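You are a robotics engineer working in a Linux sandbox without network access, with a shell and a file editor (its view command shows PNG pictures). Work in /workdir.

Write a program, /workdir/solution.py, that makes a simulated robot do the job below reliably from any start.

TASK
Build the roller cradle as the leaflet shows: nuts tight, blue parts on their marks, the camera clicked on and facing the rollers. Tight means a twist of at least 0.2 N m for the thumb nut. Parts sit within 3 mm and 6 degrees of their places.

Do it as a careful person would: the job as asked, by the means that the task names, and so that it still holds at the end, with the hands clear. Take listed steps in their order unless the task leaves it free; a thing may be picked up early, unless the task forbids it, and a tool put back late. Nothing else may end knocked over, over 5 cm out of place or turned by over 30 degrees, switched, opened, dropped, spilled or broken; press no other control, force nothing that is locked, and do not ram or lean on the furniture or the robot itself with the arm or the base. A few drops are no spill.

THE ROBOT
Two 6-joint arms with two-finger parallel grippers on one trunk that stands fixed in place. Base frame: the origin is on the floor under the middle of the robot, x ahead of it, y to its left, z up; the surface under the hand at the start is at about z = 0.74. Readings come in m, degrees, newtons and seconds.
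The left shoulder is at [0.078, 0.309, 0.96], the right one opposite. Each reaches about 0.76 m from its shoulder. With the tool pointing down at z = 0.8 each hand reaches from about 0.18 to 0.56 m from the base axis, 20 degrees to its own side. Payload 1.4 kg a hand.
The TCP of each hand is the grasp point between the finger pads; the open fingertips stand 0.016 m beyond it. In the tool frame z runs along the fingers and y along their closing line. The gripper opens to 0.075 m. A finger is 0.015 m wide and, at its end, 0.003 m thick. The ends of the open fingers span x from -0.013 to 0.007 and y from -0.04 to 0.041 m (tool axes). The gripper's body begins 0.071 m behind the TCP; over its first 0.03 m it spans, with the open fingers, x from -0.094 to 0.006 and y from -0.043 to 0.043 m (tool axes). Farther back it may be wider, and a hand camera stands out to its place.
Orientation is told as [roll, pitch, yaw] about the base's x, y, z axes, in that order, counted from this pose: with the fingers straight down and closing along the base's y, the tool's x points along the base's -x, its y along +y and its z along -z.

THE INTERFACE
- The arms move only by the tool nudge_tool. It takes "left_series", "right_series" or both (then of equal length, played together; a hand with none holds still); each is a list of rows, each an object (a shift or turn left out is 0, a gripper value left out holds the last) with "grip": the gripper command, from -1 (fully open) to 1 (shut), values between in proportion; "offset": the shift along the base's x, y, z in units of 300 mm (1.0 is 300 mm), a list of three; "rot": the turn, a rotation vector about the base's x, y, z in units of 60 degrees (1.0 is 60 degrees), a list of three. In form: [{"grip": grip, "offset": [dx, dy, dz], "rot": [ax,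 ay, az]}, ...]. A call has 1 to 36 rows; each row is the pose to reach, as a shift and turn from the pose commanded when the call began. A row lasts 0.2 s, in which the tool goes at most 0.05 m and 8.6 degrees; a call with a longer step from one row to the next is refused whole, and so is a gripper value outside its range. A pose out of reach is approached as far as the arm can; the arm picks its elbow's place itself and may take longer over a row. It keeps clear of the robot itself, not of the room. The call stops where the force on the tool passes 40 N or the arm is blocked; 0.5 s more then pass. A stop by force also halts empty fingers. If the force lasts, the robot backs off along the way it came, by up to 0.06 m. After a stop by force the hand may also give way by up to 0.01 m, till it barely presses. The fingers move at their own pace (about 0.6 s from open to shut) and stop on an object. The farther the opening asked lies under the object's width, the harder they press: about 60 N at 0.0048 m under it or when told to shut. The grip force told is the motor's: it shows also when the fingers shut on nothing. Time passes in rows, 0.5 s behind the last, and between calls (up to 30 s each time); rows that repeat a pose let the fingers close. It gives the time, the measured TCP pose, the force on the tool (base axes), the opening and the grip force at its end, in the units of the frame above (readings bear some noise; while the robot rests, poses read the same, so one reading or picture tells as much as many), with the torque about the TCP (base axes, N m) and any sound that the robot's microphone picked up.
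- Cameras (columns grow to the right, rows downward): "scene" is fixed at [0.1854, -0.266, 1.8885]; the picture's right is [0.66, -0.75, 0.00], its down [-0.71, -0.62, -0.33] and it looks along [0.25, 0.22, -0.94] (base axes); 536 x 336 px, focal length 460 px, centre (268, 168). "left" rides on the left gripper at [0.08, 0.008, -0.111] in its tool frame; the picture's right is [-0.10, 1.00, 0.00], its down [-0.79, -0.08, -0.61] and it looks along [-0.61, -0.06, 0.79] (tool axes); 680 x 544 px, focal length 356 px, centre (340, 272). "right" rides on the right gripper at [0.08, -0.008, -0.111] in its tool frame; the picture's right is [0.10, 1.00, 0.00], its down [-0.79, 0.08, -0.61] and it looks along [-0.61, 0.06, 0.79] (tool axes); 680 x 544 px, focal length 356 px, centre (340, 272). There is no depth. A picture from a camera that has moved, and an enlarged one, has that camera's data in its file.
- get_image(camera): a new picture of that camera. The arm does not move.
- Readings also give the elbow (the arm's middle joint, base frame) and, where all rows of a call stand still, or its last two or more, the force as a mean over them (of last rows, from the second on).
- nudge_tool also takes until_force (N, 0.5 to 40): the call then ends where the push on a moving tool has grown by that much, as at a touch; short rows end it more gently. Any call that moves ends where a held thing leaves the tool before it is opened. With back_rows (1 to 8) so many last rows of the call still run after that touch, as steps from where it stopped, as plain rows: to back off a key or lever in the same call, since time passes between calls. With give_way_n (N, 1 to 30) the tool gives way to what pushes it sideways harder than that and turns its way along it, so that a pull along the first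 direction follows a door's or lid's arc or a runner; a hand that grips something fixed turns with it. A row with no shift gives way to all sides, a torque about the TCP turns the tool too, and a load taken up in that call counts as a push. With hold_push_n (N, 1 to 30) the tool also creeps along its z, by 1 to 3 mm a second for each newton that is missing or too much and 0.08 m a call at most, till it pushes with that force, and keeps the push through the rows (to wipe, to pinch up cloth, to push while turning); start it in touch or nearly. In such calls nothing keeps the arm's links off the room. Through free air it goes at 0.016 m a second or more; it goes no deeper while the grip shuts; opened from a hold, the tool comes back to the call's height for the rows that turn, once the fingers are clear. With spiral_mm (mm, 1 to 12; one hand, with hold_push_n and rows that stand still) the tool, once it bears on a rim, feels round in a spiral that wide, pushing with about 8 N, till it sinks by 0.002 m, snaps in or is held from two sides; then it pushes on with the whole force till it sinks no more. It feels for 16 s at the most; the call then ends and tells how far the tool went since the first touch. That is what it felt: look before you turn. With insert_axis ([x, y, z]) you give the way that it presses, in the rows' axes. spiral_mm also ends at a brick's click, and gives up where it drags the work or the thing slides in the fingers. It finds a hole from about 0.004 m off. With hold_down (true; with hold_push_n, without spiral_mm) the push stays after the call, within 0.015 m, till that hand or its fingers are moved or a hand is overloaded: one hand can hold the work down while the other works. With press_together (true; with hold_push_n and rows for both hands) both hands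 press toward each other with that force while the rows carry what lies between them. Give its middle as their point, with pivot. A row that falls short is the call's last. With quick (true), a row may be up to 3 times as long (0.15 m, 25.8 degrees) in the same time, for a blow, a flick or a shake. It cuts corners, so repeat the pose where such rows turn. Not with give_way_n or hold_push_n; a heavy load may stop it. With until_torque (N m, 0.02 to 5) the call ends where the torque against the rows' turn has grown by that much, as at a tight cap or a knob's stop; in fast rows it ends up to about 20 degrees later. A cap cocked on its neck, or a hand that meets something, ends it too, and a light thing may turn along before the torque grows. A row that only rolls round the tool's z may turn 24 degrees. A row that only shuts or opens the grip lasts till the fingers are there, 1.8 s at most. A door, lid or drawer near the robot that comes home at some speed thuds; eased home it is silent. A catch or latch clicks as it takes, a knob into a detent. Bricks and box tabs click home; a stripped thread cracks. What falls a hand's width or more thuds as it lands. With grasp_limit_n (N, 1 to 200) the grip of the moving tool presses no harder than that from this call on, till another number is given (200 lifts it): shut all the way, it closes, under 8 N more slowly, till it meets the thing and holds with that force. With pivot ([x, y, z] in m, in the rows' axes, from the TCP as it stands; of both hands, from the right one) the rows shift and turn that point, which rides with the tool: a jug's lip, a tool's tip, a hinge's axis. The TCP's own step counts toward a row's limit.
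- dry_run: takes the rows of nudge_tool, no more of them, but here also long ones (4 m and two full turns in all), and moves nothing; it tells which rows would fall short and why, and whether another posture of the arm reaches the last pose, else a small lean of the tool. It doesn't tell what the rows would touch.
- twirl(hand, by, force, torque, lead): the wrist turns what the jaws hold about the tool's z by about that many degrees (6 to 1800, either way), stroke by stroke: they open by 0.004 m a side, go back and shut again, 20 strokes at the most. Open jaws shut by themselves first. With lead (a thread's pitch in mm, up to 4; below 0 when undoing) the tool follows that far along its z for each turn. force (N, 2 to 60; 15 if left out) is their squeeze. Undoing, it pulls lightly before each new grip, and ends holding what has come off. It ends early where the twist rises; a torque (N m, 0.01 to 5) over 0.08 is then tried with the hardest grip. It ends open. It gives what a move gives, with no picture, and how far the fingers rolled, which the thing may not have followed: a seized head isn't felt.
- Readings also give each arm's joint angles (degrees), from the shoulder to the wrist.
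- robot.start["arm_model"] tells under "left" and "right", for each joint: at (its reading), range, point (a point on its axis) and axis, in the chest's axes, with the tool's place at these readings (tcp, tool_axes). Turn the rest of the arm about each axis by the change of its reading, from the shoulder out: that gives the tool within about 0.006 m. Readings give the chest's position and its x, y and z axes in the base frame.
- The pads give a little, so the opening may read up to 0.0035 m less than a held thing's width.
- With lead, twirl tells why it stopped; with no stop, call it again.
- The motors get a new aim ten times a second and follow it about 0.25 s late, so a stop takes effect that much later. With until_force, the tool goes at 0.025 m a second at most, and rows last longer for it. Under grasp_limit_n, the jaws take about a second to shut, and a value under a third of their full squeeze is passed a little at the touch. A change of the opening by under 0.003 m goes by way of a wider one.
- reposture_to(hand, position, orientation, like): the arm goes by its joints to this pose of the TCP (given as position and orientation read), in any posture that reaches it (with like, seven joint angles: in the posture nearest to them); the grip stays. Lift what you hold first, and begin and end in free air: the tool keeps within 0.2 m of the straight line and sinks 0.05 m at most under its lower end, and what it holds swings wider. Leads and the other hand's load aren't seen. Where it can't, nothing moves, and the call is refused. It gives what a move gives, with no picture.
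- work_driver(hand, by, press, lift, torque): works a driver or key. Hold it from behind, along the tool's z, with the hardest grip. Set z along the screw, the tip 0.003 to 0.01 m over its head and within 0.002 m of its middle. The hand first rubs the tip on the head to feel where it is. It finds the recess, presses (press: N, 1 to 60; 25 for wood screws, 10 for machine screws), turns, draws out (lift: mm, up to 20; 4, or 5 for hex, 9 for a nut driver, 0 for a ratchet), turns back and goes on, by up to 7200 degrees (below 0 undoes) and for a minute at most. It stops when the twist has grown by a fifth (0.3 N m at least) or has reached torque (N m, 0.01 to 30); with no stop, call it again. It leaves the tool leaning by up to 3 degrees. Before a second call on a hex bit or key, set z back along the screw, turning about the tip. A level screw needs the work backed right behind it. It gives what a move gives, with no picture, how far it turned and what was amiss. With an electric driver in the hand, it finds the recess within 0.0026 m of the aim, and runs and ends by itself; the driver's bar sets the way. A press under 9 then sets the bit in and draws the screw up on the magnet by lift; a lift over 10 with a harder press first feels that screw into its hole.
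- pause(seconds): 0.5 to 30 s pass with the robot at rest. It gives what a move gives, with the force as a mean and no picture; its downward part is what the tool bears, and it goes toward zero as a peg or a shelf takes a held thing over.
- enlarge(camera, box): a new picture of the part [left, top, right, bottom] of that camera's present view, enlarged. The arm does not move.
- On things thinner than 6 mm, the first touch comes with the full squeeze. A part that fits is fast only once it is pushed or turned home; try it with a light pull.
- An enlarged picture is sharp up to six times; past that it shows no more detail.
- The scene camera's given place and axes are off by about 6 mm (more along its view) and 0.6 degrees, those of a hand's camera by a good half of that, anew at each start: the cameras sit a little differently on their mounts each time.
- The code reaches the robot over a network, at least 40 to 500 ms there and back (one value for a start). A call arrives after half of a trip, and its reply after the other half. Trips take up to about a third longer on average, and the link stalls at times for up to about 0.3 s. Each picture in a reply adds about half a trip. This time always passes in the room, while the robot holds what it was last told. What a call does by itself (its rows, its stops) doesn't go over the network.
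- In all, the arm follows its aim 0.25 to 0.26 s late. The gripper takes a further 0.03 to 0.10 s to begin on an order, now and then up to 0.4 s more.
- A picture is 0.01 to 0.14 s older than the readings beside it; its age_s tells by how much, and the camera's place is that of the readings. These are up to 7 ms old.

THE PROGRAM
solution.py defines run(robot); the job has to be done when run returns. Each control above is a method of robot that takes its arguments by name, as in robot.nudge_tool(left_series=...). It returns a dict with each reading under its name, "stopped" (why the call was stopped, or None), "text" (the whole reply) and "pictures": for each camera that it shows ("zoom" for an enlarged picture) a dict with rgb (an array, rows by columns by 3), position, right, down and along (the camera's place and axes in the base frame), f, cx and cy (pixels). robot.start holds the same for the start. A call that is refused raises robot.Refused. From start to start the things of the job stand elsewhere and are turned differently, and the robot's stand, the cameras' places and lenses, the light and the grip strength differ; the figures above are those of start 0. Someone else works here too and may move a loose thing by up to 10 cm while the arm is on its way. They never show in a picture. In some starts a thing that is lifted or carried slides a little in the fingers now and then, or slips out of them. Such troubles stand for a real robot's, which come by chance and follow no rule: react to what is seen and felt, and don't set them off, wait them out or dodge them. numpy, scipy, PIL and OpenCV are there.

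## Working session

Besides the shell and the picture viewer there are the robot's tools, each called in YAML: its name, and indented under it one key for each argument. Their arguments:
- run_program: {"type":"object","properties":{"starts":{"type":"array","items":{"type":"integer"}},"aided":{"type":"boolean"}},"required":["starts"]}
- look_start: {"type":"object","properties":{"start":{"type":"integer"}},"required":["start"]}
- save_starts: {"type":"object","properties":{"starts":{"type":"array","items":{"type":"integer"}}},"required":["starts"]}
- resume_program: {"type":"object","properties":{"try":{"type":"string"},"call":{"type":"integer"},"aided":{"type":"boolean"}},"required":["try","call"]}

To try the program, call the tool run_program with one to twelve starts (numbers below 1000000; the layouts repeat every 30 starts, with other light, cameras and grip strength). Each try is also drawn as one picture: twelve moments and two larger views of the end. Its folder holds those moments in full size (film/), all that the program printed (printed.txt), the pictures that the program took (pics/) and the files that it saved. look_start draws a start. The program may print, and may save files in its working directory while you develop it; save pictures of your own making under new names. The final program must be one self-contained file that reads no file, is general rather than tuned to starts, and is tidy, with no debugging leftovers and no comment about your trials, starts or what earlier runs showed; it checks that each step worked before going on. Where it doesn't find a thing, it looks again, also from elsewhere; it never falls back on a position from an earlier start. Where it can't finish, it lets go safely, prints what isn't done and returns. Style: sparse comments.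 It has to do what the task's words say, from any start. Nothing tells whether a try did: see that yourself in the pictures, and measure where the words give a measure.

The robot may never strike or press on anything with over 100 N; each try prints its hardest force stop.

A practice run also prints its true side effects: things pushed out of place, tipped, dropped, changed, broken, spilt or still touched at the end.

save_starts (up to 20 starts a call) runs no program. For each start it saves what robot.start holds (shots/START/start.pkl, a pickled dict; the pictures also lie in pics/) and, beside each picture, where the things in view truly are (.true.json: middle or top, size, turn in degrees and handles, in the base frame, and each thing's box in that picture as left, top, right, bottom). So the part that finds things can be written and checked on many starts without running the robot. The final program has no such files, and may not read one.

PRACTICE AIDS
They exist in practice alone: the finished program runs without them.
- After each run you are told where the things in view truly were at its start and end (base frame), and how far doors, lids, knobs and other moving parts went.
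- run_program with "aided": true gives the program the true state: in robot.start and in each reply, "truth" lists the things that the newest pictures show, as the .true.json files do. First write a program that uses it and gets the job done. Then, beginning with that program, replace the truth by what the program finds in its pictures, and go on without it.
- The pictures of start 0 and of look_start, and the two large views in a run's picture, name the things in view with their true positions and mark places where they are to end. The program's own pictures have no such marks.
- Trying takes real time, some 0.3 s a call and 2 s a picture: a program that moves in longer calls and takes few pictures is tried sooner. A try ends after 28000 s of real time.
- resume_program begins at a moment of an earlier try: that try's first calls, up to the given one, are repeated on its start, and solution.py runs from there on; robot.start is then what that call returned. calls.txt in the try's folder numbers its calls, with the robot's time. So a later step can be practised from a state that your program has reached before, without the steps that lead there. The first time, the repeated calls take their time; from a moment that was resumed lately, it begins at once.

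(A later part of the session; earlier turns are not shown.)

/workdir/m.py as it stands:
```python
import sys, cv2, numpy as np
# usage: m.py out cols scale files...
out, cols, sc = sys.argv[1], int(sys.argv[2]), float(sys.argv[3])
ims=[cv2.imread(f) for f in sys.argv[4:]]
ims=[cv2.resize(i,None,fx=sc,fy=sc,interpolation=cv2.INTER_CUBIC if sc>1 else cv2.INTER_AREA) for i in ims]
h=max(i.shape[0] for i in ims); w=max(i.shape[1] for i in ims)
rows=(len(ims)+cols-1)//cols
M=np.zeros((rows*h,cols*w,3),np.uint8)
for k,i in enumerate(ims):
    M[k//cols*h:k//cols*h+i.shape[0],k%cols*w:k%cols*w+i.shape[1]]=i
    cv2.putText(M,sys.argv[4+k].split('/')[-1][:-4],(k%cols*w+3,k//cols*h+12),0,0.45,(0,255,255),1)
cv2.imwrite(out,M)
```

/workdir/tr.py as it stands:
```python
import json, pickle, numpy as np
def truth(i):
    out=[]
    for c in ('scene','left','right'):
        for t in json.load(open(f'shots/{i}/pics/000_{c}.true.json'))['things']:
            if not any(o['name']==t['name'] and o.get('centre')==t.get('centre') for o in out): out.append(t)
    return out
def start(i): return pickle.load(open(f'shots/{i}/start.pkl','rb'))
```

```bash
cd /workdir && python3 -c "
from tr import *
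np.set_printoptions(precision=5,suppress=True)
for i in (0,1,2,7):
  for h in ('left','right'):
    m=start(i)['arm_model'][h]
    P=np.array(m['point']);A=np.array(m['axis']);q=np.array(m['at']);X,Y,Z=np.array(m['tool_axes']);t=np.array(m['tcp'])
    n=A[1]; e=np.cross(n,[0,0,1])
    pl=lambda p:np.array([(p-P[0])@e,(p-P[0])@n,p[2]])
    u=pl(P[3])-pl(P[1]);f=pl(P[4])-pl(P[3])
    # closest point J5/J6
    M=np.array([A[5],-A[6]]).T; s=np.linalg.lstsq(M,P[6]-P[5],rcond=None)[0]; W=P[5]+s[0]*A[5]; W2=P[6]+s[1]*A[6]
    w=pl(W)-pl(P[4])
    au=np.degrees(np.arctan2(u[0],u[2]));af=np.degrees(np.arctan2(f[0],f[2]));aw=np.degrees(np.arctan2(w[0],w[2]))%360
    print(h,pl(P[1]),np.round([np.linalg.norm(u),np.linalg.norm(f),np.linalg.norm(w),w[1],np.linalg.norm(W-W2)],5),np.array([X,Y,Z])@(t-W),np.round([au-q[1],af-au-q[3],aw-af-q[4]],2), np.round(np.degrees(np.arcsin(Z@n)),2),q[5],A[6]@Z)
"
cat > solution.py <<'EOF'
import numpy as np, cv2, time, os, sys
def run(robot):
    print(os.getcwd(), os.path.exists('/workdir/tr.py'), os.cpu_count(), sys.executable)
    def n(**k):
        t=time.time(); r=robot.nudge_tool(**k); t1=time.time()
        print('real',t1-t, list(r.keys()), type(r['pictures']), list(r['pictures'].keys()))
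        print(r['text']); return r
    n(left_series=[{'offset':[0,0,-0.1]}])
    r=n(left_series=[{'offset':[0.005*i,0,0]} for i in range(36)])
    t=time.time(); r=robot.get_image(camera='left'); print(time.time()-t, r['text'], list(r.keys()))
    t=time.time(); r=robot.get_image(camera='scene'); print(time.time()-t, r['text'])
    t=time.time(); r=robot.enlarge(camera='left',box=[200,100,500,340]); print(time.time()-t, r['text'], r['pictures']['zoom']['rgb'].shape)
    t=time.time(); r=robot.dry_run(left_series=[{'offset':[1.5,0,0]}]); print(time.time()-t, r)
    t=time.time(); r=robot.pause(seconds=10); print(time.time()-t, r['text'])
    t=time.time(); a=np.random.rand(1000,1000); 
    for i in range(10): a@a
    print('mm',time.time()-t)
    t=time.time(); s=0
    for i in range(5000000): s+=i
    print('py',time.time()-t)
EOF
```

```text
left [0.01999 0.00003 0.     ] [0.264   0.25215 0.07399 0.00006 0.00004] [0.04396 0.00003 0.16631] [  0.02 -13.77  13.77] 0.78 90.78 -0.99998387
right [ 0.01999 -0.00002  0.     ] [ 0.26396  0.25224  0.07405 -0.00004  0.00003] [ 0.04399 -0.00004  0.16623] [  0.   -13.78  13.75] 0.63 89.36 0.99996194
left [ 0.01996 -0.00001  0.     ] [0.26396 0.25227 0.07407 0.00007 0.     ] [ 0.04399 -0.       0.16625] [  0.01 -13.78  13.78] 0.72 90.72 -1.0000016600000001
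right [0.01996 0.00003 0.     ] [ 0.26402  0.25225  0.07396 -0.00002  0.00001] [ 0.04401 -0.00001  0.16628] [  0.02 -13.77  13.82] -0.64 90.64 0.99992501
left [ 0.02001 -0.00005  0.     ] [ 0.26395  0.2523   0.074   -0.00004  0.00005] [ 0.04392 -0.00001  0.16633] [ -0.   -13.78  13.83] -0.32 89.68 -1.00003869
right [ 0.02    -0.00001  0.     ] [0.264   0.25217 0.074   0.      0.00005] [ 0.04399 -0.00003  0.16624] [  0.01 -13.76  13.74] 0.53 89.47 1.00009122
left [ 0.01996 -0.00005  0.     ] [0.26398 0.25232 0.07393 0.      0.00003] [0.04401 0.00005 0.16631] [  0.   -13.76  13.81] -0.45 89.55 -1.00006525
right [0.01996 0.00002 0.     ] [0.26397 0.25226 0.07401 0.00001 0.00007] [ 0.04404 -0.00006  0.16631] [  0.   -13.77  13.73] -0.9 90.9 0.99990462
```

run_program:
  starts: [7]

```text
start 7: the program ran to its end; ended at 20 s after 7 calls; force stops 0; side effects: none; picture: runs/004_start7/film.png
truly, at the start (base frame, m): cradle bracket middle [0.594, 0.477, 0.76], turned -87.0 degrees; cradle bracket middle [0.298, 0.145, 0.76], turned -43.0 degrees; cradle bracket middle [0.247, -0.293, 0.76], turned -178.0 degrees; cradle bracket middle [0.587, -0.301, 0.76], turned 23.0 degrees; cradle rail middle [0.335, -0.075, 0.75], turned -104.0 degrees; roller saddle middle [0.49, 0.477, 0.767], turned 99.0 degrees; roller middle [0.357, -0.459, 0.77], turned -56.0 degrees; roller middle [0.398, -0.431, 0.77], turned -56.0 degrees; roller saddle middle [0.303, 0.237, 0.767], turned -93.0 degrees; roller middle [0.439, -0.403, 0.77], turned -56.0 degrees; roller middle [0.48, -0.374, 0.77], turned -56.0 degrees; end stop middle [0.357, 0.359, 0.79], turned 145.0 degrees; camera post middle [0.592, -0.071, 0.788], turned 150.0 degrees; thumb nut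 middle [0.575, 0.167, 0.766], turned -111.0 degrees; thumb nut middle [0.607, 0.417, 0.766], turned -170.0 degrees; thumb nut middle [0.477, 0.24, 0.766], turned -173.0 degrees
truly, at the end (base frame, m): cradle bracket middle [0.594, 0.477, 0.76], turned -87.0 degrees; cradle bracket middle [0.298, 0.145, 0.76], turned -43.0 degrees; cradle bracket middle [0.247, -0.293, 0.76], turned -178.0 degrees; cradle bracket middle [0.587, -0.301, 0.76], turned 23.0 degrees; cradle rail middle [0.335, -0.075, 0.75], turned -104.0 degrees; roller saddle middle [0.49, 0.477, 0.767], turned 99.0 degrees; roller middle [0.357, -0.459, 0.77], turned -56.0 degrees; roller middle [0.398, -0.431, 0.77], turned -56.0 degrees; roller saddle middle [0.303, 0.237, 0.767], turned -93.0 degrees; roller middle [0.439, -0.403, 0.77], turned -56.0 degrees; roller middle [0.48, -0.374, 0.77], turned -56.0 degrees; end stop middle [0.357, 0.359, 0.79], turned 145.0 degrees; camera post middle [0.592, -0.071, 0.788], turned 150.0 degrees; thumb nut middle [0.575, 0.167, 0.766], turned -111.0 degrees; thumb nut middle [0.607, 0.417, 0.766], turned -170.0 degrees; thumb nut middle [0.477, 0.24, 0.766], turned -173.0 degrees
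 'left_finger_gap', 'left_gripper_force', 'left_joint angles', 'left_elbow', 'right_position', 'right_orientation', 'right_force', 'right_ft_torque', 'right_finger_gap', 'right_gripper_force', 'right_joint angles', 'right_elbow', "left joints allow a turn about the tool's z of", 'chest position', 'chest axes', 'pictures'] <class 'dict'> []
t: 8.7
left_position: [0.3495, 0.253, 1.0022]
left_orientation: [-0.4, -0.1, -0.3]
left_force: [-2.6, 0.2, -1.9]
left_ft_torque: [-0.01, -0.04, 0.06]
left_finger_gap: 0.075
left_gripper_force: 0.1
left_joint angles: [7.9, 14.4, 0.0, 83.2, 82.3, 89.6, 7.6]
left_elbow: [0.1451, 0.2878, 1.2159]
right_position: [0.3068, -0.3797, 0.9602]
right_orientation: [-0.8, 0.7, -0.3]
right_force: [0.8, 0.4, 0.9]
right_ft_torque: [-0.01, -0.02, -0.01]
right_finger_gap: 0.075
right_gripper_force: 0.0
right_joint angles: [-14.9, 7.0, 0.0, 101.8, 71.7, 90.9, -14.6]
right_elbow: [0.11, -0.3129, 1.2221]
left joints allow a turn about the tool's z of: [130.0, -110.0]
chest position: [0.0, 0.0, 0.9602]
chest axes: [[1.0, 0.0, 0.0], [0.0, 1.0, 0.0], [0.0, 0.0, 1.0]]
1.531524419784546 taken ['stopped', 'text', 'taken', 'pictures']
0.6633396148681641 taken
0.8665695190429688 2.27 times; it has an f, cx and cy of its own (544, 680, 3)
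0.34229254722595215 {'stopped': None, 'text': 'left hand would fall short: row 1 (row 1: joint 4 at its end (1 is at the shoulder); short by 0.391 m and 0.0 degrees; no clear posture reaches the last pose from here)', 'left hand would fall short': 'row 1 (row 1: joint 4 at its end (1 is at the shoulder); short by 0.391 m and 0.0 degrees; no clear posture reaches the last pose from here)', 'pictures': {}}
5.688423156738281 t: 20.4
left_position: [0.3501, 0.2531, 1.0029]
left_orientation: [-0.5, -0.1, -0.2]
left_force: [-2.9, 0.2, -1.1]
left_mean force: [-2.79, -0.06, -1.61]
left_ft_torque: [0.01, -0.01, 0.05]
left_finger_gap: 0.075
left_gripper_force: 0.1
left_joint angles: [7.8, 14.5, 0.0, 83.0, 82.3, 89.6, 7.6]
left_elbow: [0.1451, 0.2878, 1.2159]
right_position: [0.3068, -0.3797, 0.9602]
right_orientation: [-0.8, 0.7, -0.3]
right_force: [0.2, 0.5, 0.5]
right_mean force: [0.03, 0.16, 0.09]
right_ft_torque: [0.01, 0.03, -0.02]
right_finger_gap: 0.075
right_gripper_force: 0.0
right_joint angles: [-14.9, 7.0, 0.0, 101.8, 71.7, 90.9, -14.6]
right_elbow: [0.11, -0.3129, 1.2221]
chest position: [0.0, 0.0, 0.9602]
chest axes: [[1.0, 0.0, 0.0], [0.0, 1.0, 0.0], [0.0, 0.0, 1.0]]
mm 0.23168563842773438
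py 0.11844491958618164
```

```bash
cd /workdir && head -c 1500 runs/004_start7/printed.txt; grep -o "^real [0-9.]*" runs/004_start7/printed.txt; cat runs/004_start7/calls.txt | cut -c1-300; ls runs; ps aux | head -20
```

```text
real 0.6780049800872803 ['stopped', 'text', 't', 'left_position', 'left_orientation', 'left_force', 'left_ft_torque', 'left_finger_gap', 'left_gripper_force', 'left_joint angles', 'left_elbow', 'right_position', 'right_orientation', 'right_force', 'right_ft_torque', 'right_finger_gap', 'right_gripper_force', 'right_joint angles', 'right_elbow', "left joints allow a turn about the tool's z of", 'chest position', 'chest axes', 'pictures'] <class 'dict'> []
t: 0.8
left_position: [0.2996, 0.2529, 1.0044]
left_orientation: [-0.4, 0.5, -0.6]
left_force: [5.0, -0.7, 2.9]
left_ft_torque: [0.0, 0.03, 0.01]
left_finger_gap: 0.075
left_gripper_force: 0.1
left_joint angles: [9.3, 3.9, 0.0, 95.0, 81.5, 89.5, 8.6]
left_elbow: [0.0981, 0.294, 1.223]
right_position: [0.3068, -0.3797, 0.9602]
right_orientation: [-0.8, 0.7, -0.3]
right_force: [0.5, -0.3, 0.0]
right_ft_torque: [-0.01, 0.03, 0.0]
right_finger_gap: 0.075
right_gripper_force: 0.0
right_joint angles: [-14.8, 7.0, 0.0, 101.8, 71.7, 90.9, -14.6]
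right_elbow: [0.11, -0.3129, 1.2221]
left joints allow a turn about the tool's z of: [130.0, -110.0]
chest position: [0.0, 0.0, 0.9602]
chest axes: [[1.0, 0.0, 0.0], [0.0, 1.0, 0.0], [0.0, 0.0, 1.0]]
real 4.954218864440918 ['stopped', 'text', 't', 'left_position', 'left_orientation', 'left_force', 'left_ft_torque', 'left_finger_gap', 'left_gripper_force', 'left_joint angles', 'leftreal 0.6780049800872803
real 4.954218864440918
1 0.8 s nudge_tool
2 8.7 s nudge_tool
3 8.9 s get_image
4 9.2 s get_image
5 9.4 s enlarge
6 9.7 s dry_run
7 20.4 s pause
003_start7
004_start7
USER       PID %CPU %MEM    VSZ   RSS TTY      STAT START   TIME COMMAND
root         1  0.5  0.3  65984 13464 ?        S<Ll 22:07   0:04 /process_api --firecracker-init --addr 0.0.0.0:2024 --max-ws-buffer-size 32768 --block-local-connections --log-vsock-port 5002 --control-vsock-port 5001 --listen-vsock-port 2024 --tcp-readiness-only --auth-required
root         2  0.0  0.0      0     0 ?        S    22:07   0:00 [kthreadd]
root         3  0.0  0.0      0     0 ?        S    22:07   0:00 [pool_workqueue_release]
root         4  0.0  0.0      0     0 ?        I<   22:07   0:00 [kworker/R-rcu_gp]
root         5  0.0  0.0      0     0 ?        I<   22:07   0:00 [kworker/R-sync_wq]
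root         6  0.0  0.0      0     0 ?        I<   22:07   0:00 [kworker/R-kvfree_rcu_reclaim]
root         7  0.0  0.0      0     0 ?        I<   22:07   0:00 [kworker/R-slub_flushwq]
root         8  0.0  0.0      0     0 ?        I<   22:07   0:00 [kworker/R-netns]
root         9  0.0  0.0      0     0 ?        I    22:07   0:00 [kworker/0:0-virtio_vsock]
root        10  0.0  0.0      0     0 ?        I<   22:07   0:00 [kworker/0:0H-kblockd]
root        12  0.0  0.0      0     0 ?        I    22:07   0:00 [kworker/u8:0-ext4-rsv-conversion]
root        13  0.0  0.0      0     0 ?        I<   22:07   0:00 [kworker/R-mm_percpu_wq]
root        14  0.0  0.0      0     0 ?        S    22:07   0:00 [ksoftirqd/0]
root        15  0.0  0.0      0     0 ?        I    22:07   0:00 [rcu_preempt]
root        16  0.0  0.0      0     0 ?        S    22:07   0:00 [rcu_exp_par_gp_kthread_worker/0]
root        17  0.0  0.0      0     0 ?        S    22:07   0:00 [rcu_exp_gp_kthread_worker]
root        18  0.0  0.0      0     0 ?        S    22:07   0:00 [migration/0]
root        19  0.0  0.0      0     0 ?        I<   22:07   0:00 [kworker/R-vmap_drain]
root        20  0.0  0.0      0     0 ?        I<   22:07   0:00 [kworker/R-vmap_drain_helpers]
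```

```bash
mkdir -p /workdir/src && cd /workdir && cat > src/a_geo.py <<'EOF'
"""Builds the roller cradle: finds the parts by their shapes, plans the grasps and seats each part by sight and touch."""
import itertools
import math

import cv2
import numpy as np
from scipy.spatial import ConvexHull

MM = 0.001
DEG = math.pi / 180
TABLE_Z = 0.74
EX, EY, EZ = np.eye(3)


# ---------------------------------------------------------------- poses and pictures

def norm(v):
    return float(np.linalg.norm(v))


def unit(v):
    return v / np.maximum(np.linalg.norm(v, axis=-1, keepdims=True), 1e-12)


def wrap(a):
    return (a + math.pi) % (2 * math.pi) - math.pi


def rot(v):
    return cv2.Rodrigues(np.array(v, float))[0]


def rotvec(R):
    v = np.array([R[2, 1] - R[1, 2], R[0, 2] - R[2, 0], R[1, 0] - R[0, 1]]) / 2
    s, c = norm(v), (R[0, 0] + R[1, 1] + R[2, 2] - 1) / 2
    if c < -0.99:
        return cv2.Rodrigues(np.array(R[:3, :3]))[0].ravel()
    return v * (math.atan2(s, c) / s) if s > 1e-12 else v


def pose(p=(0, 0, 0), R=None):
    T = np.eye(4)
    T[:3, 3] = p
    if R is not None:
        T[:3, :3] = R
    return T


def inv(T):
    return pose(-T[:3, 3] @ T[:3, :3], T[:3, :3].T)


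def apply(T, points):
    return np.asarray(points) @ T[:3, :3].T + T[:3, 3]


def shifted(T, d):
    return pose(T[:3, 3] + d, T[:3, :3])


def turned(T, v, about=None):
    about = T[:3, 3] if about is None else about
    R = rot(v)
    return pose(about + R @ (T[:3, 3] - about), R @ T[:3, :3])


def difference(A, B):
    """Shift and rotation vector that take pose B to pose A."""
    return np.concatenate([A[:3, 3] - B[:3, 3], rotvec(A[:3, :3] @ B[:3, :3].T)])


def moved(T, d):
    return pose(T[:3, 3] + d[:3], rot(d[3:]) @ T[:3, :3])


def heading(v):
    return math.atan2(v[1], v[0])


class View:
    """A picture with the pose T of its camera (right, down, along)."""

    def __init__(self, picture):
        u, _, vt = np.linalg.svd(np.array([picture['right'], picture['down'], picture['along']], float).T)
        self.T = pose(picture['position'], u @ vt)
        self.f = float(picture['f'])
        self.c = np.array([picture['cx'], picture['cy']], float) - 0.5
        self.rgb = np.asarray(picture['rgb'])

    def project(self, points):
        p = (np.asarray(points) - self.T[:3, 3]) @ self.T[:3, :3]
        return p[..., :2] / np.maximum(p[..., 2:], 1e-3) * self.f + self.c

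    def rays(self, pixels):
        d = (np.asarray(pixels, float) - self.c) / self.f
        return d @ self.T[:3, :2].T + self.T[:3, 2]

    def at_height(self, pixels, z):
        d = self.rays(pixels)
        return self.T[:3, 3] + d * ((z - self.T[2, 3]) / np.minimum(d[..., 2:], -1e-3))
EOF
cat > src/b_kin.py <<'EOF'


# ---------------------------------------------------------------- the arms' kinematics

ARM_BASE = {'left': np.array([0.06, 0.3, 0.96]), 'right': np.array([0.06, -0.3, 0.96])}
SHOULDER, UPPER, FORE, FORE_BEND, WRIST = 0.02, 0.264, 0.25224, 13.765 * DEG, 0.074
TCP_OFFSET = np.array([0.044, 0, 0.1663])
# swing, shoulder, elbow, wrist pitch, wrist yaw, roll
LIMITS = np.array([[-140, 140], [-88, 118], [15, 175], [-88, 88], [-88, 88], [-118, 118]]) * DEG


def forward(side, q):
    """Tool pose and the places of shoulder, elbow and the two wrist joints."""
    out = np.array([math.cos(q[0]), math.sin(q[0]), 0])
    across = np.array([-out[1], out[0], 0])

    def link(a):
        return math.sin(a) * out + math.cos(a) * EZ

    pitch = q[1] + q[2] + q[3]
    joints = np.cumsum([ARM_BASE[side] + SHOULDER * out, UPPER * link(q[1]),
                        FORE * link(q[1] + q[2] - FORE_BEND), WRIST * link(pitch)], axis=0)
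    z = math.cos(q[4]) * link(pitch) + math.sin(q[4]) * across
    y0 = math.cos(q[4]) * across - math.sin(q[4]) * link(pitch)
    x0 = link(pitch + math.pi / 2)
    c, s = math.cos(q[5]), math.sin(q[5])
    R = np.array([c * x0 + s * y0, c * y0 - s * x0, z]).T
    return pose(joints[3] + R @ TCP_OFFSET, R), joints


def inverse(side, T):
    """Joint angles for tool poses (..., 4, 4) and their least distance from a limit, negative if out of reach."""
    x, z = T[..., :3, 0], T[..., :3, 2]
    w = T[..., :3, 3] - T[..., :3, :3] @ TCP_OFFSET - ARM_BASE[side]
    swing = np.arctan2(w[..., 1], w[..., 0])
    c, s = np.cos(swing), np.sin(swing)
    pitch = (np.arctan2(z[..., 0] * c + z[..., 1] * s, z[..., 2]) + 1) % (2 * math.pi) - 1
    yaw = np.arcsin(np.clip(z[..., 1] * c - z[..., 0] * s, -1, 1))
    x_out, x_across = x[..., 0] * c + x[..., 1] * s, x[..., 1] * c - x[..., 0] * s
    sp, cp = np.sin(pitch), np.cos(pitch)
    roll = np.arctan2(np.cos(yaw) * x_across - np.sin(yaw) * (x_out * sp + x[..., 2] * cp), x_out * cp - x[..., 2] * sp)
    r, h = np.hypot(w[..., 0], w[..., 1]) - SHOULDER - WRIST * sp, w[..., 2] - WRIST * cp
    stretch = (r * r + h * h - UPPER ** 2 - FORE ** 2) / (2 * UPPER * FORE)
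    bend = np.arccos(np.clip(stretch, -1, 1))
    shoulder = np.arctan2(r, h) - np.arctan2(FORE * np.sin(bend), UPPER + FORE * np.cos(bend))
    q = np.stack([swing, shoulder, bend + FORE_BEND, pitch - shoulder - bend - FORE_BEND, yaw, roll], -1)
    room = np.minimum(q - LIMITS[:, 0], LIMITS[:, 1] - q).min(-1)
    return q, room - np.maximum(stretch - 1, 0)
EOF
cat > lib.py <<'EOF'
import glob, pickle, json, os, sys, time
for _f in sorted(glob.glob('/workdir/src/*.py')):
    exec(compile(open(_f).read(), _f, 'exec'), globals())
np.set_printoptions(precision=4, suppress=True, linewidth=200)
def loadpic(png):
    d=json.load(open(png[:-4]+'.json')); d['rgb']=cv2.imread(png)[...,::-1].copy(); return d
def save(n,rgb): cv2.imwrite('/workdir/v/'+n+'.png', np.clip(rgb,0,255).astype(np.uint8)[...,::-1] if rgb.ndim==3 else np.clip(rgb,0,255).astype(np.uint8))
def ortho(v,T,xr,yr,s):
    """rectified picture of the xy plane of T; mm ranges; s px/mm"""
    xs=(xr[0]+(np.arange(int((xr[1]-xr[0])*s))+.5)/s)*MM; ys=(yr[1]-(np.arange(int((yr[1]-yr[0])*s))+.5)/s)*MM
    X,Y=np.meshgrid(xs,ys); uv=v.project(apply(T,np.stack([X,Y,0*X],-1))).astype(np.float32)
    return cv2.remap(v.rgb,uv[...,0],uv[...,1],cv2.INTER_CUBIC)
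def grid(im,xr,yr,s,step=10):
    im=im.copy()
    for x in range(int(math.ceil(xr[0]/step))*step,int(xr[1])+1,step):
        for y in range(int(math.ceil(yr[0]/step))*step,int(yr[1])+1,step):
            cv2.drawMarker(im,(int((x-xr[0])*s),int((yr[1]-y)*s)),(0,255,0),0,5,1)
        cv2.putText(im,str(x),(int((x-xr[0])*s)-10,10),0,.35,(0,255,255))
    for y in range(int(math.ceil(yr[0]/step))*step,int(yr[1])+1,step):
        cv2.putText(im,str(y),(0,int((yr[1]-y)*s)+3),0,.35,(0,255,255))
    return im
EOF
python3 -c "
from lib import *
from tr import *
from scipy.spatial.transform import Rotation as Ro
s=start(7)
for h in ('left','right'):
    R=Ro.from_euler('xyz',s[h+'_orientation'],degrees=True).as_matrix()@np.diag([-1,1,-1.])
    T=pose(s[h+'_position'],R); q,m=inverse(h,T); print(q/DEG,m/DEG,s[h+'_joint angles'], np.abs(forward(h,q)[0]-T).max())
    L=[]
    for i in range(40):
        s_=start(i); m=s_['arm_model'][h]; T=pose(np.array(s_[h+'_position']),np.array(m['tool_axes']).T)
        C=inv(T)@View(s_['pictures'][h]).T; L.append(np.r_[C[:3,3],rotvec(C)])
    np.set_printoptions(precision=6); print(np.mean(L,0),np.std(L,0))
v=View(loadpic('runs/003_start7/pics/006_zoom.png'))
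P=v.at_height(np.array([[1007-858,367],[1533-858,143]])/1.6,0.757); print(P)
T=pose(np.r_[P.mean(0)[:2],0.752],rot(EZ*heading(P[1]-P[0]))); print(T)
save('a',grid(ortho(v,T,(-200,200),(-80,80),4),(-200,200),(-80,80),4))
"
```

```text
[-9.108   4.4548 87.9376 87.7454 -0.4254 -8.6081] 0.2545547412259421 [9.1, 4.4, 0.0, 88.0, 87.7, 89.5, 8.6] 9.488937413593135e-16
[ 0.080443  0.00791  -0.110674 -0.496452 -0.547355  1.601804] [0.000406 0.0002   0.000435 0.001016 0.000798 0.000794]
[-14.863872   6.91668  101.867072  71.595793  -0.925167 -14.564996] 16.404207077243477 [-14.9, 7.0, 0.0, 101.8, 71.7, 90.9, -14.6] 3.3306690738754696e-16
[ 0.080434 -0.007933 -0.110684 -0.533539 -0.483775  1.415565] [0.000451 0.000393 0.000177 0.000964 0.000836 0.00082 ]
[[ 0.450231  0.157738  0.757   ]
 [ 0.447714 -0.157456  0.757   ]]
[[-0.007986  0.999968  0.        0.448973]
 [-0.999968 -0.007986  0.        0.000141]
 [ 0.        0.        1.        0.752   ]
 [ 0.        0.        0.        1.      ]]
```

View /workdir/v/a.png

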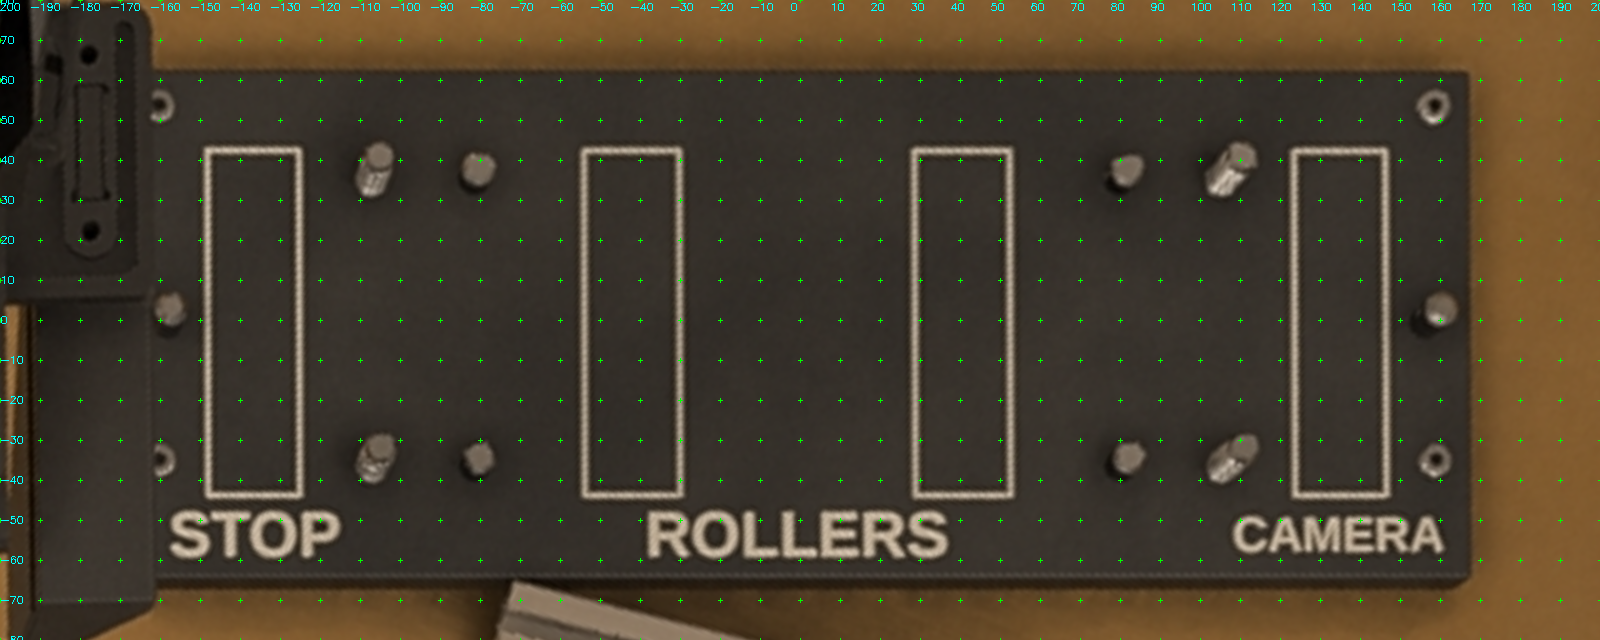

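```bash
cd /workdir && cat > exp0.py <<'EOF'
from lib import *
from scipy.spatial.transform import Rotation as Ro
LOG=[]
class A0:
    def __init__(s,robot,side):
        s.robot,s.side=robot,side; s.take(robot.start); s.cmd=s.T.copy()
    def take(s,r):
        h=s.side; s.r=r
        s.T=pose(r[h+'_position'],Ro.from_euler('xyz',r[h+'_orientation'],degrees=True).as_matrix()@np.diag([-1,1,-1.]))
        s.q=inverse(h,s.T)[0]
    def play(s,poses,grip=None,**k):
        for i in range(0,len(poses),36):
            rows=[]
            for P in poses[i:i+36]:
                d=difference(P,s.cmd); rows.append({'offset':(d[:3]/.3).tolist(),'rot':(d[3:]/DEG/60).tolist()})
                if grip is not None: rows[-1]['grip']=grip
            r=s.robot.nudge_tool(**{s.side+'_series':rows},**k); s.cmd=P; s.take(r)
            LOG.append(('move',s.side,s.cmd,s.T,{a:b for a,b in r.items() if a!='pictures'}))
            if r['stopped']: print('STOP',r['stopped']); break
        return r
    def joint(s,q1,**k):
        q0=inverse(s.side,s.cmd)[0]
        for n in range(1,200):
            P=[s.cmd]+[forward(s.side,q0+(q1-q0)*(i+1)/n)[0] for i in range(n)]
            D=np.array([difference(a,b) for a,b in zip(P[1:],P)])
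            if np.linalg.norm(D[:,:3],axis=1).max()<.048 and np.linalg.norm(D[:,3:],axis=1).max()<8.3*DEG: break
        return s.play(P[1:],**k)
    def to(s,T,**k):
        q,m=inverse(s.side,T); assert m>0,(q/DEG,m); return s.joint(q,**k)
    def pic(s,box=None,tag=''):
        p=s.robot.enlarge(camera=s.side,box=box)['pictures']['zoom'] if box else s.robot.get_image(camera=s.side)['pictures'][s.side]
        LOG.append(('pic',s.side,s.cmd,s.T,p,tag)); return View(p)
def dump(): pickle.dump(LOG,open('log.pkl','wb'))
DOWN=np.diag([-1,1,-1.])
def tool(p,yaw,lean,side=0): return pose(p,rot(EZ*yaw*DEG)@rot(-EY*lean*DEG)@rot(EX*side*DEG)@DOWN)
EOF
cat > solution.py <<'EOF'
import sys; sys.path.insert(0,'/workdir')
from exp0 import *
def run(robot):
    t0=time.time(); print('begin',time.ctime())
    rng=np.random.default_rng(0)
    arms={h:A0(robot,h) for h in ('left','right')}
    park={h:np.array([s*60,0,92,85,0,0])*DEG for h,s in (('left',1),('right',-1))}
    for h,a in arms.items(): a.joint(park[h])
    for h,sg in (('left',1),('right',-1)):
        a=arms[h]; n=0
        while n<22:
            yaw=rng.uniform(-100,50)*sg; lean=rng.uniform(-15,25); sd=rng.uniform(-15,15)
            T=tool([0,0,0],yaw,lean,sd); ray=T[:3,:3]@np.array([-.42,0,.9]); cam=T[:3,:3]@np.array([.08,0,-.111])
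            z=rng.uniform(.88,.95)
            tgt=np.array([.45+rng.uniform(-.02,.02),sg*rng.uniform(-.02,.1),.752])
            c=tgt+ray*((z+cam[2]-.752)/ray[2]); T[:3,3]=c-cam
            q,m=inverse(h,T)
            if m<4*DEG or q[2]<30*DEG or T[0,3]>.47: continue
            n+=1; a.to(T,grip=(-1 if n%4 else 1)); a.pic(tag='big')
            if n in (5,):
                for j in range(6):
                    for d in (2,-4,2):
                        q=q.copy(); q[j]+=d*DEG; a.joint(q); a.pic(tag='j%d'%j)
            if n in (9,) :
                for k in range(25):
                    q=q+rng.normal(size=6)*.6*DEG; a.joint(q)
        a.joint(park[h])
    dump(); print('real',time.time()-t0)
EOF
```

```text
(no output)
```

run_program:
  starts: [7,37,67]

```text
start 7: the program ran to its end; ended at 202 s after 214 calls; force stops 0; side effects: none; picture: runs/005_start7/film.png
truly, at the start (base frame, m): cradle bracket middle [0.594, 0.477, 0.76], turned -87.0 degrees; cradle bracket middle [0.298, 0.145, 0.76], turned -43.0 degrees; cradle bracket middle [0.247, -0.293, 0.76], turned -178.0 degrees; cradle bracket middle [0.587, -0.301, 0.76], turned 23.0 degrees; cradle rail middle [0.335, -0.075, 0.75], turned -104.0 degrees; roller saddle middle [0.49, 0.477, 0.767], turned 99.0 degrees; roller middle [0.357, -0.459, 0.77], turned -56.0 degrees; roller middle [0.398, -0.431, 0.77], turned -56.0 degrees; roller saddle middle [0.303, 0.237, 0.767], turned -93.0 degrees; roller middle [0.439, -0.403, 0.77], turned -56.0 degrees; roller middle [0.48, -0.374, 0.77], turned -56.0 degrees; end stop middle [0.357, 0.359, 0.79], turned 145.0 degrees; camera post middle [0.592, -0.071, 0.788], turned 150.0 degrees; thumb nut middle [0.575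, 0.167, 0.766], turned -111.0 degrees; thumb nut middle [0.607, 0.417, 0.766], turned -170.0 degrees; thumb nut middle [0.477, 0.24, 0.766], turned -173.0 degrees
truly, at the end (base frame, m): cradle bracket middle [0.594, 0.477, 0.76], turned -87.0 degrees; cradle bracket middle [0.298, 0.145, 0.76], turned -43.0 degrees; cradle bracket middle [0.247, -0.293, 0.76], turned -178.0 degrees; cradle bracket middle [0.587, -0.301, 0.76], turned 23.0 degrees; cradle rail middle [0.335, -0.075, 0.75], turned -104.0 degrees; roller saddle middle [0.49, 0.477, 0.767], turned 99.0 degrees; roller middle [0.357, -0.459, 0.77], turned -56.0 degrees; roller middle [0.398, -0.431, 0.77], turned -56.0 degrees; roller saddle middle [0.303, 0.237, 0.767], turned -93.0 degrees; roller middle [0.439, -0.403, 0.77], turned -56.0 degrees; roller middle [0.48, -0.374, 0.77], turned -56.0 degrees; end stop middle [0.357, 0.359, 0.79], turned 145.0 degrees; camera post middle [0.592, -0.071, 0.788], turned 150.0 degrees; thumb nut middle [0.575, 0.167, 0.766], turned -111.0 degrees; thumb nut middle [0.607, 0.417, 0.766], turned -170.0 degrees; thumb nut middle [0.477, 0.24, 0.766], turned -173.0 degrees
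begin Tue Dec 22 22:22:45 2026
real 190.77167105674744

start 37: the program ran to its end; ended at 196 s after 214 calls; force stops 0; side effects: none; picture: runs/005_start37/film.png
truly, at the start (base frame, m): cradle bracket middle [0.594, 0.477, 0.76], turned -87.0 degrees; cradle bracket middle [0.298, 0.145, 0.76], turned -43.0 degrees; cradle bracket middle [0.247, -0.293, 0.76], turned -178.0 degrees; cradle bracket middle [0.587, -0.301, 0.76], turned 23.0 degrees; cradle rail middle [0.335, -0.075, 0.75], turned -104.0 degrees; roller saddle middle [0.49, 0.477, 0.767], turned 99.0 degrees; roller middle [0.357, -0.459, 0.77], turned -56.0 degrees; roller middle [0.398, -0.431, 0.77], turned -56.0 degrees; roller saddle middle [0.303, 0.237, 0.767], turned -93.0 degrees; roller middle [0.439, -0.403, 0.77], turned -56.0 degrees; roller middle [0.48, -0.374, 0.77], turned -56.0 degrees; end stop middle [0.357, 0.359, 0.79], turned 145.0 degrees; camera post middle [0.592, -0.071, 0.788], turned 150.0 degrees; thumb nut middle [0.575, 0.167, 0.766], turned -111.0 degrees; thumb nut middle [0.607, 0.417, 0.766], turned -170.0 degrees; thumb nut middle [0.477, 0.24, 0.766], turned -173.0 degrees
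truly, at the end (base frame, m): cradle bracket middle [0.594, 0.477, 0.76], turned -87.0 degrees; cradle bracket middle [0.298, 0.145, 0.76], turned -43.0 degrees; cradle bracket middle [0.247, -0.293, 0.76], turned -178.0 degrees; cradle bracket middle [0.587, -0.301, 0.76], turned 23.0 degrees; cradle rail middle [0.335, -0.075, 0.75], turned -104.0 degrees; roller saddle middle [0.49, 0.477, 0.767], turned 99.0 degrees; roller middle [0.357, -0.459, 0.77], turned -56.0 degrees; roller middle [0.398, -0.431, 0.77], turned -56.0 degrees; roller saddle middle [0.303, 0.237, 0.767], turned -93.0 degrees; roller middle [0.439, -0.403, 0.77], turned -56.0 degrees; roller middle [0.48, -0.374, 0.77], turned -56.0 degrees; end stop middle [0.357, 0.359, 0.79], turned 145.0 degrees; camera post middle [0.592, -0.071, 0.788], turned 150.0 degrees; thumb nut middle [0.575, 0.167, 0.766], turned -111.0 degrees; thumb nut middle [0.607, 0.417, 0.766], turned -170.0 degrees; thumb nut middle [0.477, 0.24, 0.766], turned -173.0 degrees
begin Tue Dec 22 22:22:44 2026
real 191.5813992023468

start 67: the program ran to its end; ended at 183 s after 214 calls; force stops 0; side effects: none; picture: runs/005_start67/film.png
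truly, at the start (base frame, m): cradle bracket middle [0.594, 0.477, 0.76], turned -87.0 degrees; cradle bracket middle [0.298, 0.145, 0.76], turned -43.0 degrees; cradle bracket middle [0.247, -0.293, 0.76], turned -178.0 degrees; cradle bracket middle [0.587, -0.301, 0.76], turned 23.0 degrees; cradle rail middle [0.335, -0.075, 0.75], turned -104.0 degrees; roller saddle middle [0.49, 0.477, 0.767], turned 99.0 degrees; roller middle [0.357, -0.459, 0.77], turned -56.0 degrees; roller middle [0.398, -0.431, 0.77], turned -56.0 degrees; roller saddle middle [0.303, 0.237, 0.767], turned -93.0 degrees; roller middle [0.439, -0.403, 0.77], turned -56.0 degrees; roller middle [0.48, -0.374, 0.77], turned -56.0 degrees; end stop middle [0.357, 0.359, 0.79], turned 145.0 degrees; camera post middle [0.592, -0.071, 0.788], turned 150.0 degrees; thumb nut middle [0.575, 0.167, 0.766], turned -111.0 degrees; thumb nut middle [0.607, 0.417, 0.766], turned -170.0 degrees; thumb nut middle [0.477, 0.24, 0.766], turned -173.0 degrees
truly, at the end (base frame, m): cradle bracket middle [0.594, 0.477, 0.76], turned -87.0 degrees; cradle bracket middle [0.298, 0.145, 0.76], turned -43.0 degrees; cradle bracket middle [0.247, -0.293, 0.76], turned -178.0 degrees; cradle bracket middle [0.587, -0.301, 0.76], turned 23.0 degrees; cradle rail middle [0.335, -0.075, 0.75], turned -104.0 degrees; roller saddle middle [0.49, 0.477, 0.767], turned 99.0 degrees; roller middle [0.357, -0.459, 0.77], turned -56.0 degrees; roller middle [0.398, -0.431, 0.77], turned -56.0 degrees; roller saddle middle [0.303, 0.237, 0.767], turned -93.0 degrees; roller middle [0.439, -0.403, 0.77], turned -56.0 degrees; roller middle [0.48, -0.374, 0.77], turned -56.0 degrees; end stop middle [0.357, 0.359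, 0.79], turned 145.0 degrees; camera post middle [0.592, -0.071, 0.788], turned 150.0 degrees; thumb nut middle [0.575, 0.167, 0.766], turned -111.0 degrees; thumb nut middle [0.607, 0.417, 0.766], turned -170.0 degrees; thumb nut middle [0.477, 0.24, 0.766], turned -173.0 degrees
begin Tue Dec 22 22:22:45 2026
real 182.7381534576416
```

```bash
cd /workdir && python3 m.py v/a.png 4 0.6 $(ls runs/005_start7/pics/*left.png | sed -n '2,6p;25,31p'); cat > t1.py <<'EOF'
from lib import *
for st in (7,37):
  L=pickle.load(open(f'runs/005_start{st}/log.pkl','rb'))
  for h in ('left','right'):
    M=[l for l in L if l[0]=='move' and l[1]==h]
    qc=np.array([inverse(h,l[2])[0] for l in M])/DEG; qm=np.array([inverse(h,l[3])[0] for l in M])/DEG
    e=(qc-qm)[1:]; dm=np.diff(qm,axis=0); dc=np.diff(qc,axis=0)
    print(st,h)
    for j in range(6):
        o=[]
        for lo,hi in ((-999,-8),(-8,-1),(-1,-.15),(.15,1),(1,8),(8,999)):
            k=(dm[:,j]>lo)&(dm[:,j]<hi); o.append('%6.2f±%.2f(%2d)'%(e[k,j].mean(),e[k,j].std(),k.sum()))
        print(j,*o)
    if st==7 and h=='left':
        for i in range(27,52): print(np.round(dc[i],2),np.round(dm[i],2),np.round(e[i],2),M[i+1][4][h+'_force'])
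EOF
python3 t1.py 2>/dev/null
```

```text
7 left
0  -0.14±0.13( 8)  -0.16±0.11( 7)  -0.09±0.12( 9)   0.21±0.14(11)   0.10±0.03( 2)   0.11±0.26( 9)
1  -0.87±0.29( 8)  -1.05±0.59( 2)  -0.50±0.11( 3)   0.51±0.26(14)   0.67±0.25( 9)   1.10±0.21( 7)
2  -1.27±0.33(10)  -0.34±0.59( 7)  -0.22±0.87( 7)   0.09±0.23( 6)   0.89±0.61( 3)   0.81±0.40( 8)
3  -0.30±0.33( 7)  -0.17±0.15( 4)  -0.21±0.20( 7)   0.15±0.44(17)   0.24±0.46( 5)   0.67±0.35( 7)
4  -0.30±0.13( 8)  -0.31±0.10( 6)  -0.25±0.11( 9)   0.28±0.18( 7)   0.31±0.11( 7)   0.53±0.09( 6)
5  -0.48±0.12(11)  -0.40±0.17( 3)  -0.40±0.20( 8)   0.31±0.25( 4)   0.54±0.08( 8)   0.28±0.22( 7)
[-0.45  1.01 -0.17  0.94 -0.26 -0.44] [-0.54  1.22 -0.56  1.2   0.26 -0.52] [-0.12  0.7  -1.18  0.79  0.07 -0.51] [-0.9, 0.6, -1.0]
[ 0.15  0.62  0.1  -0.35 -0.8  -0.84] [ 0.17  0.62  0.03 -0.   -0.68 -0.52] [-0.14  0.7  -1.12  0.44 -0.05 -0.83] [-0.8, 0.6, -0.6]
[ 0.3   0.59 -0.1  -0.64  0.52 -0.77] [ 0.05  0.61 -0.22 -0.29  0.32 -1.03] [ 0.11  0.68 -1.    0.09  0.15 -0.57] [-2.2, 2.7, -1.4]
[-0.43  0.37 -1.35  0.23 -0.35  0.07] [-0.19  0.35 -1.28  0.04 -0.14 -0.19] [-0.13  0.7  -1.07  0.28 -0.06 -0.32] [-2.7, 1.7, -1.3]
[-0.05  0.12  0.42 -0.46  0.85  0.44] [-0.    0.23 -0.06 -0.18  0.26  0.19] [-0.17  0.59 -0.59  0.01  0.54 -0.08] [-0.1, 0.5, -0.4]
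[ 0.51  0.7   0.47  0.51  0.05 -0.86] [ 0.16  0.65 -0.13  0.32  0.18 -0.44] [ 0.17  0.65  0.01  0.19  0.41 -0.5 ] [0.5, -0.5, 0.1]
[-0.08 -0.46 -0.85  0.16 -0.34 -0.62] [-0.12 -0.01 -0.1   0.07 -0.04 -0.7 ] [ 0.21  0.19 -0.75  0.28  0.11 -0.41] [-0.6, 0.9, -0.7]
[-0.63  0.16  0.22  0.79 -0.01  0.63] [-0.18  0.11 -0.12  0.8   0.05  0.11] [-0.23  0.24 -0.42  0.27  0.05  0.1 ] [-2.8, 2.9, -1.4]
[ 0.84  0.69 -1.42  0.74  0.2   0.25] [ 0.29  0.42 -1.07  0.45  0.09  0.09] [ 0.32  0.51 -0.76  0.56  0.17  0.26] [-1.6, 0.7, -1.2]
[ 0.22  0.23  0.19 -0.22 -1.14 -0.07] [ 0.18  0.31 -0.12 -0.   -0.6  -0.02] [ 0.36  0.44 -0.45  0.35 -0.37  0.22] [-2.0, 1.3, -1.1]
[-0.48  0.65 -0.17  0.05 -0.51 -0.31] [-0.31  0.75 -0.12  0.15 -0.52 -0.02] [ 0.19  0.33 -0.51  0.25 -0.36 -0.07] [-2.6, 2.6, -2.2]
[-0.01 -0.89  0.18 -0.06 -0.71 -1.44] [ 0.04 -0.13  0.13 -0.14 -0.73 -1.34] [ 0.14 -0.43 -0.45  0.33 -0.33 -0.18] [0.3, -0.3, -1.1]
[ 0.31 -0.18 -0.32 -0.14  1.09 -0.03] [ 0.2  -0.01 -0.11  0.04  0.59  0.1 ] [ 0.25 -0.61 -0.66  0.15  0.17 -0.3 ] [0.8, -1.1, -1.5]
[ 0.05 -0.89  0.99  0.55  0.64  0.03] [ 0.11 -0.9   0.21  0.21  0.32  0.02] [ 0.19 -0.59  0.12  0.48  0.49 -0.29] [1.2, -0.3, 0.1]
[ 0.55  0.22  0.37 -0.09 -0.88  0.62] [ 0.42  0.01  0.02  0.16 -0.11  0.02] [ 0.32 -0.39  0.47  0.23 -0.28  0.31] [1.6, -1.5, 0.7]
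[-1.16 -0.14 -0.12 -0.63  0.37 -0.12] [-0.69 -0.1   0.09 -0.2   0.01  0.02] [-0.15 -0.43  0.25 -0.19  0.08  0.17] [2.1, 0.0, 0.7]
[-0.26  0.31 -0.29  0.83  0.21 -0.28] [-0.4   0.08 -0.09  0.52  0.17 -0.01] [-0.01 -0.2   0.06  0.12  0.11 -0.11] [2.1, -1.7, 0.5]
[-1.17 -0.78  0.65 -0.03 -0.17  0.99] [-1.01 -0.43  0.37 -0.08 -0.09  0.49] [-0.17 -0.55  0.34  0.16  0.03  0.39] [3.5, -2.4, 1.4]
[-0.77 -0.35 -0.28  0.35 -0.4  -0.37] [-1.01 -0.56  0.2  -0.05 -0.08 -0.01] [ 0.07 -0.35 -0.15  0.57 -0.28  0.03] [2.1, -1.0, -0.2]
[-0.96  0.44  0.48 -0.29  0.1  -0.78] [-0.8   0.01  0.26 -0.03 -0.01 -0.5 ] [-0.09  0.08  0.08  0.31 -0.18 -0.25] [0.7, 0.6, 0.4]
[-0.28  0.83  0.08  1.39 -0.47  0.35] [-0.16  0.23 -0.01  0.96 -0.47  0.03] [-0.22  0.68  0.17  0.74 -0.18  0.07] [-0.5, 0.9, 1.5]
[-0.12  0.34 -0.   -0.34 -0.52  1.84] [-0.3   0.35  0.06 -0.   -0.43  1.18] [-0.03  0.67  0.11  0.4  -0.27  0.73] [1.1, 0.7, 0.9]
[-0.05 -1.21 -0.39  0.41 -0.3   0.82] [-0.04 -0.03 -0.01  0.37 -0.37  0.95] [-0.04 -0.51 -0.26  0.43 -0.2   0.6 ] [1.6, -0.5, -0.7]
[ 0.6  -0.09 -0.28 -0.6  -0.42 -0.88] [ 0.22  0.07 -0.1   0.03 -0.27 -0.17] [ 0.34 -0.68 -0.45 -0.2  -0.35 -0.11] [-1.9, 1.1, -1.8]
[ 0.72  0.95 -0.75 -0.71 -1.06 -0.58] [ 0.89  0.11 -0.68 -0.74 -1.1  -0.4 ] [ 0.17  0.17 -0.53 -0.16 -0.31 -0.29] [-2.3, 2.0, -1.5]
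7 right
0  -0.32±0.34( 7)  -0.31±0.17( 9)  -0.15±0.20(14)   0.21±0.18(11)   0.17±0.14( 5)   0.19±0.35( 6)
1  -0.83±0.21( 6)  -1.00±0.38( 5)  -0.80±0.46( 4)   0.38±0.22( 5)   0.46±0.23( 5)   0.42±0.54( 8)
2  -0.24±0.87( 9)   0.05±0.19( 4)   0.10±0.17( 3)   0.40±0.43(16)   0.68±0.68( 5)   0.72±0.34( 8)
3  -0.58±0.25( 6)  -0.40±0.28( 6)  -0.22±0.35(12)  -0.04±0.19(13)  -0.01±0.19( 6)   0.15±0.42( 7)
4  -0.69±0.21( 4)  -0.48±0.13( 6)  -0.36±0.17( 4)   0.20±0.19( 5)   0.35±0.04( 6)   0.51±0.15( 7)
5  -0.39±0.26(12)  -0.68±0.12( 2)  -0.34±0.14( 6)   0.24±0.19( 9)   0.10±0.30( 3)   0.52±0.09(10)
37 left
0  -0.12±0.13( 8)  -0.20±0.10( 6)  -0.21±0.12( 8)   0.24±0.05( 9)   0.27±0.01( 2)   0.18±0.12( 9)
1  -0.68±0.16( 8)  -1.00±0.29( 2)  -0.59±0.14( 4)   0.44±0.15(10)   0.78±0.28(10)   0.92±0.14( 7)
2  -1.13±0.19(10)  -0.66±0.45( 7)  -0.33±0.26( 7)   0.10±0.32( 9)   0.57±0.38( 3)   0.33±0.46( 8)
3  -0.26±0.15( 7)   0.04±0.37( 5)  -0.15±0.27( 8)   0.08±0.19(12)   0.47±0.20( 7)   0.63±0.29( 7)
4  -0.42±0.22( 8)  -0.38±0.16( 5)  -0.20±0.16(12)   0.26±0.14( 5)   0.40±0.10( 7)   0.43±0.12( 6)
5  -0.57±0.13(11)  -0.79±0.00( 1)  -0.40±0.15(11)   0.43±0.04( 4)   0.47±0.10( 7)   0.45±0.10( 7)
37 right
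0  -0.26±0.07( 7)  -0.26±0.09( 8)  -0.15±0.18(13)   0.32±0.13( 8)   0.33±0.11( 6)   0.27±0.10( 6)
1  -0.86±0.17( 6)  -0.98±0.14( 5)  -0.89±0.25( 4)   0.40±0.49( 4)   0.78±0.23( 5)   0.69±0.17( 8)
2  -0.75±0.33( 8)  -0.69±0.23( 5)  -0.04±0.28( 4)   0.28±0.25(15)   0.19±0.14( 3)   0.73±0.10( 8)
3  -0.41±0.18( 6)  -0.37±0.28( 6)  -0.31±0.18( 8)   0.14±0.24(13)   0.35±0.08( 5)   0.47±0.30( 7)
4  -0.55±0.12( 4)  -0.49±0.09( 6)  -0.28±0.36( 4)   0.27±0.24( 7)   0.50±0.08( 5)   0.48±0.15( 7)
5  -0.42±0.12(12)  -0.42±0.01( 2)  -0.22±0.17( 9)   0.27±0.11( 7)   0.37±0.19( 5)   0.51±0.10(10)
```

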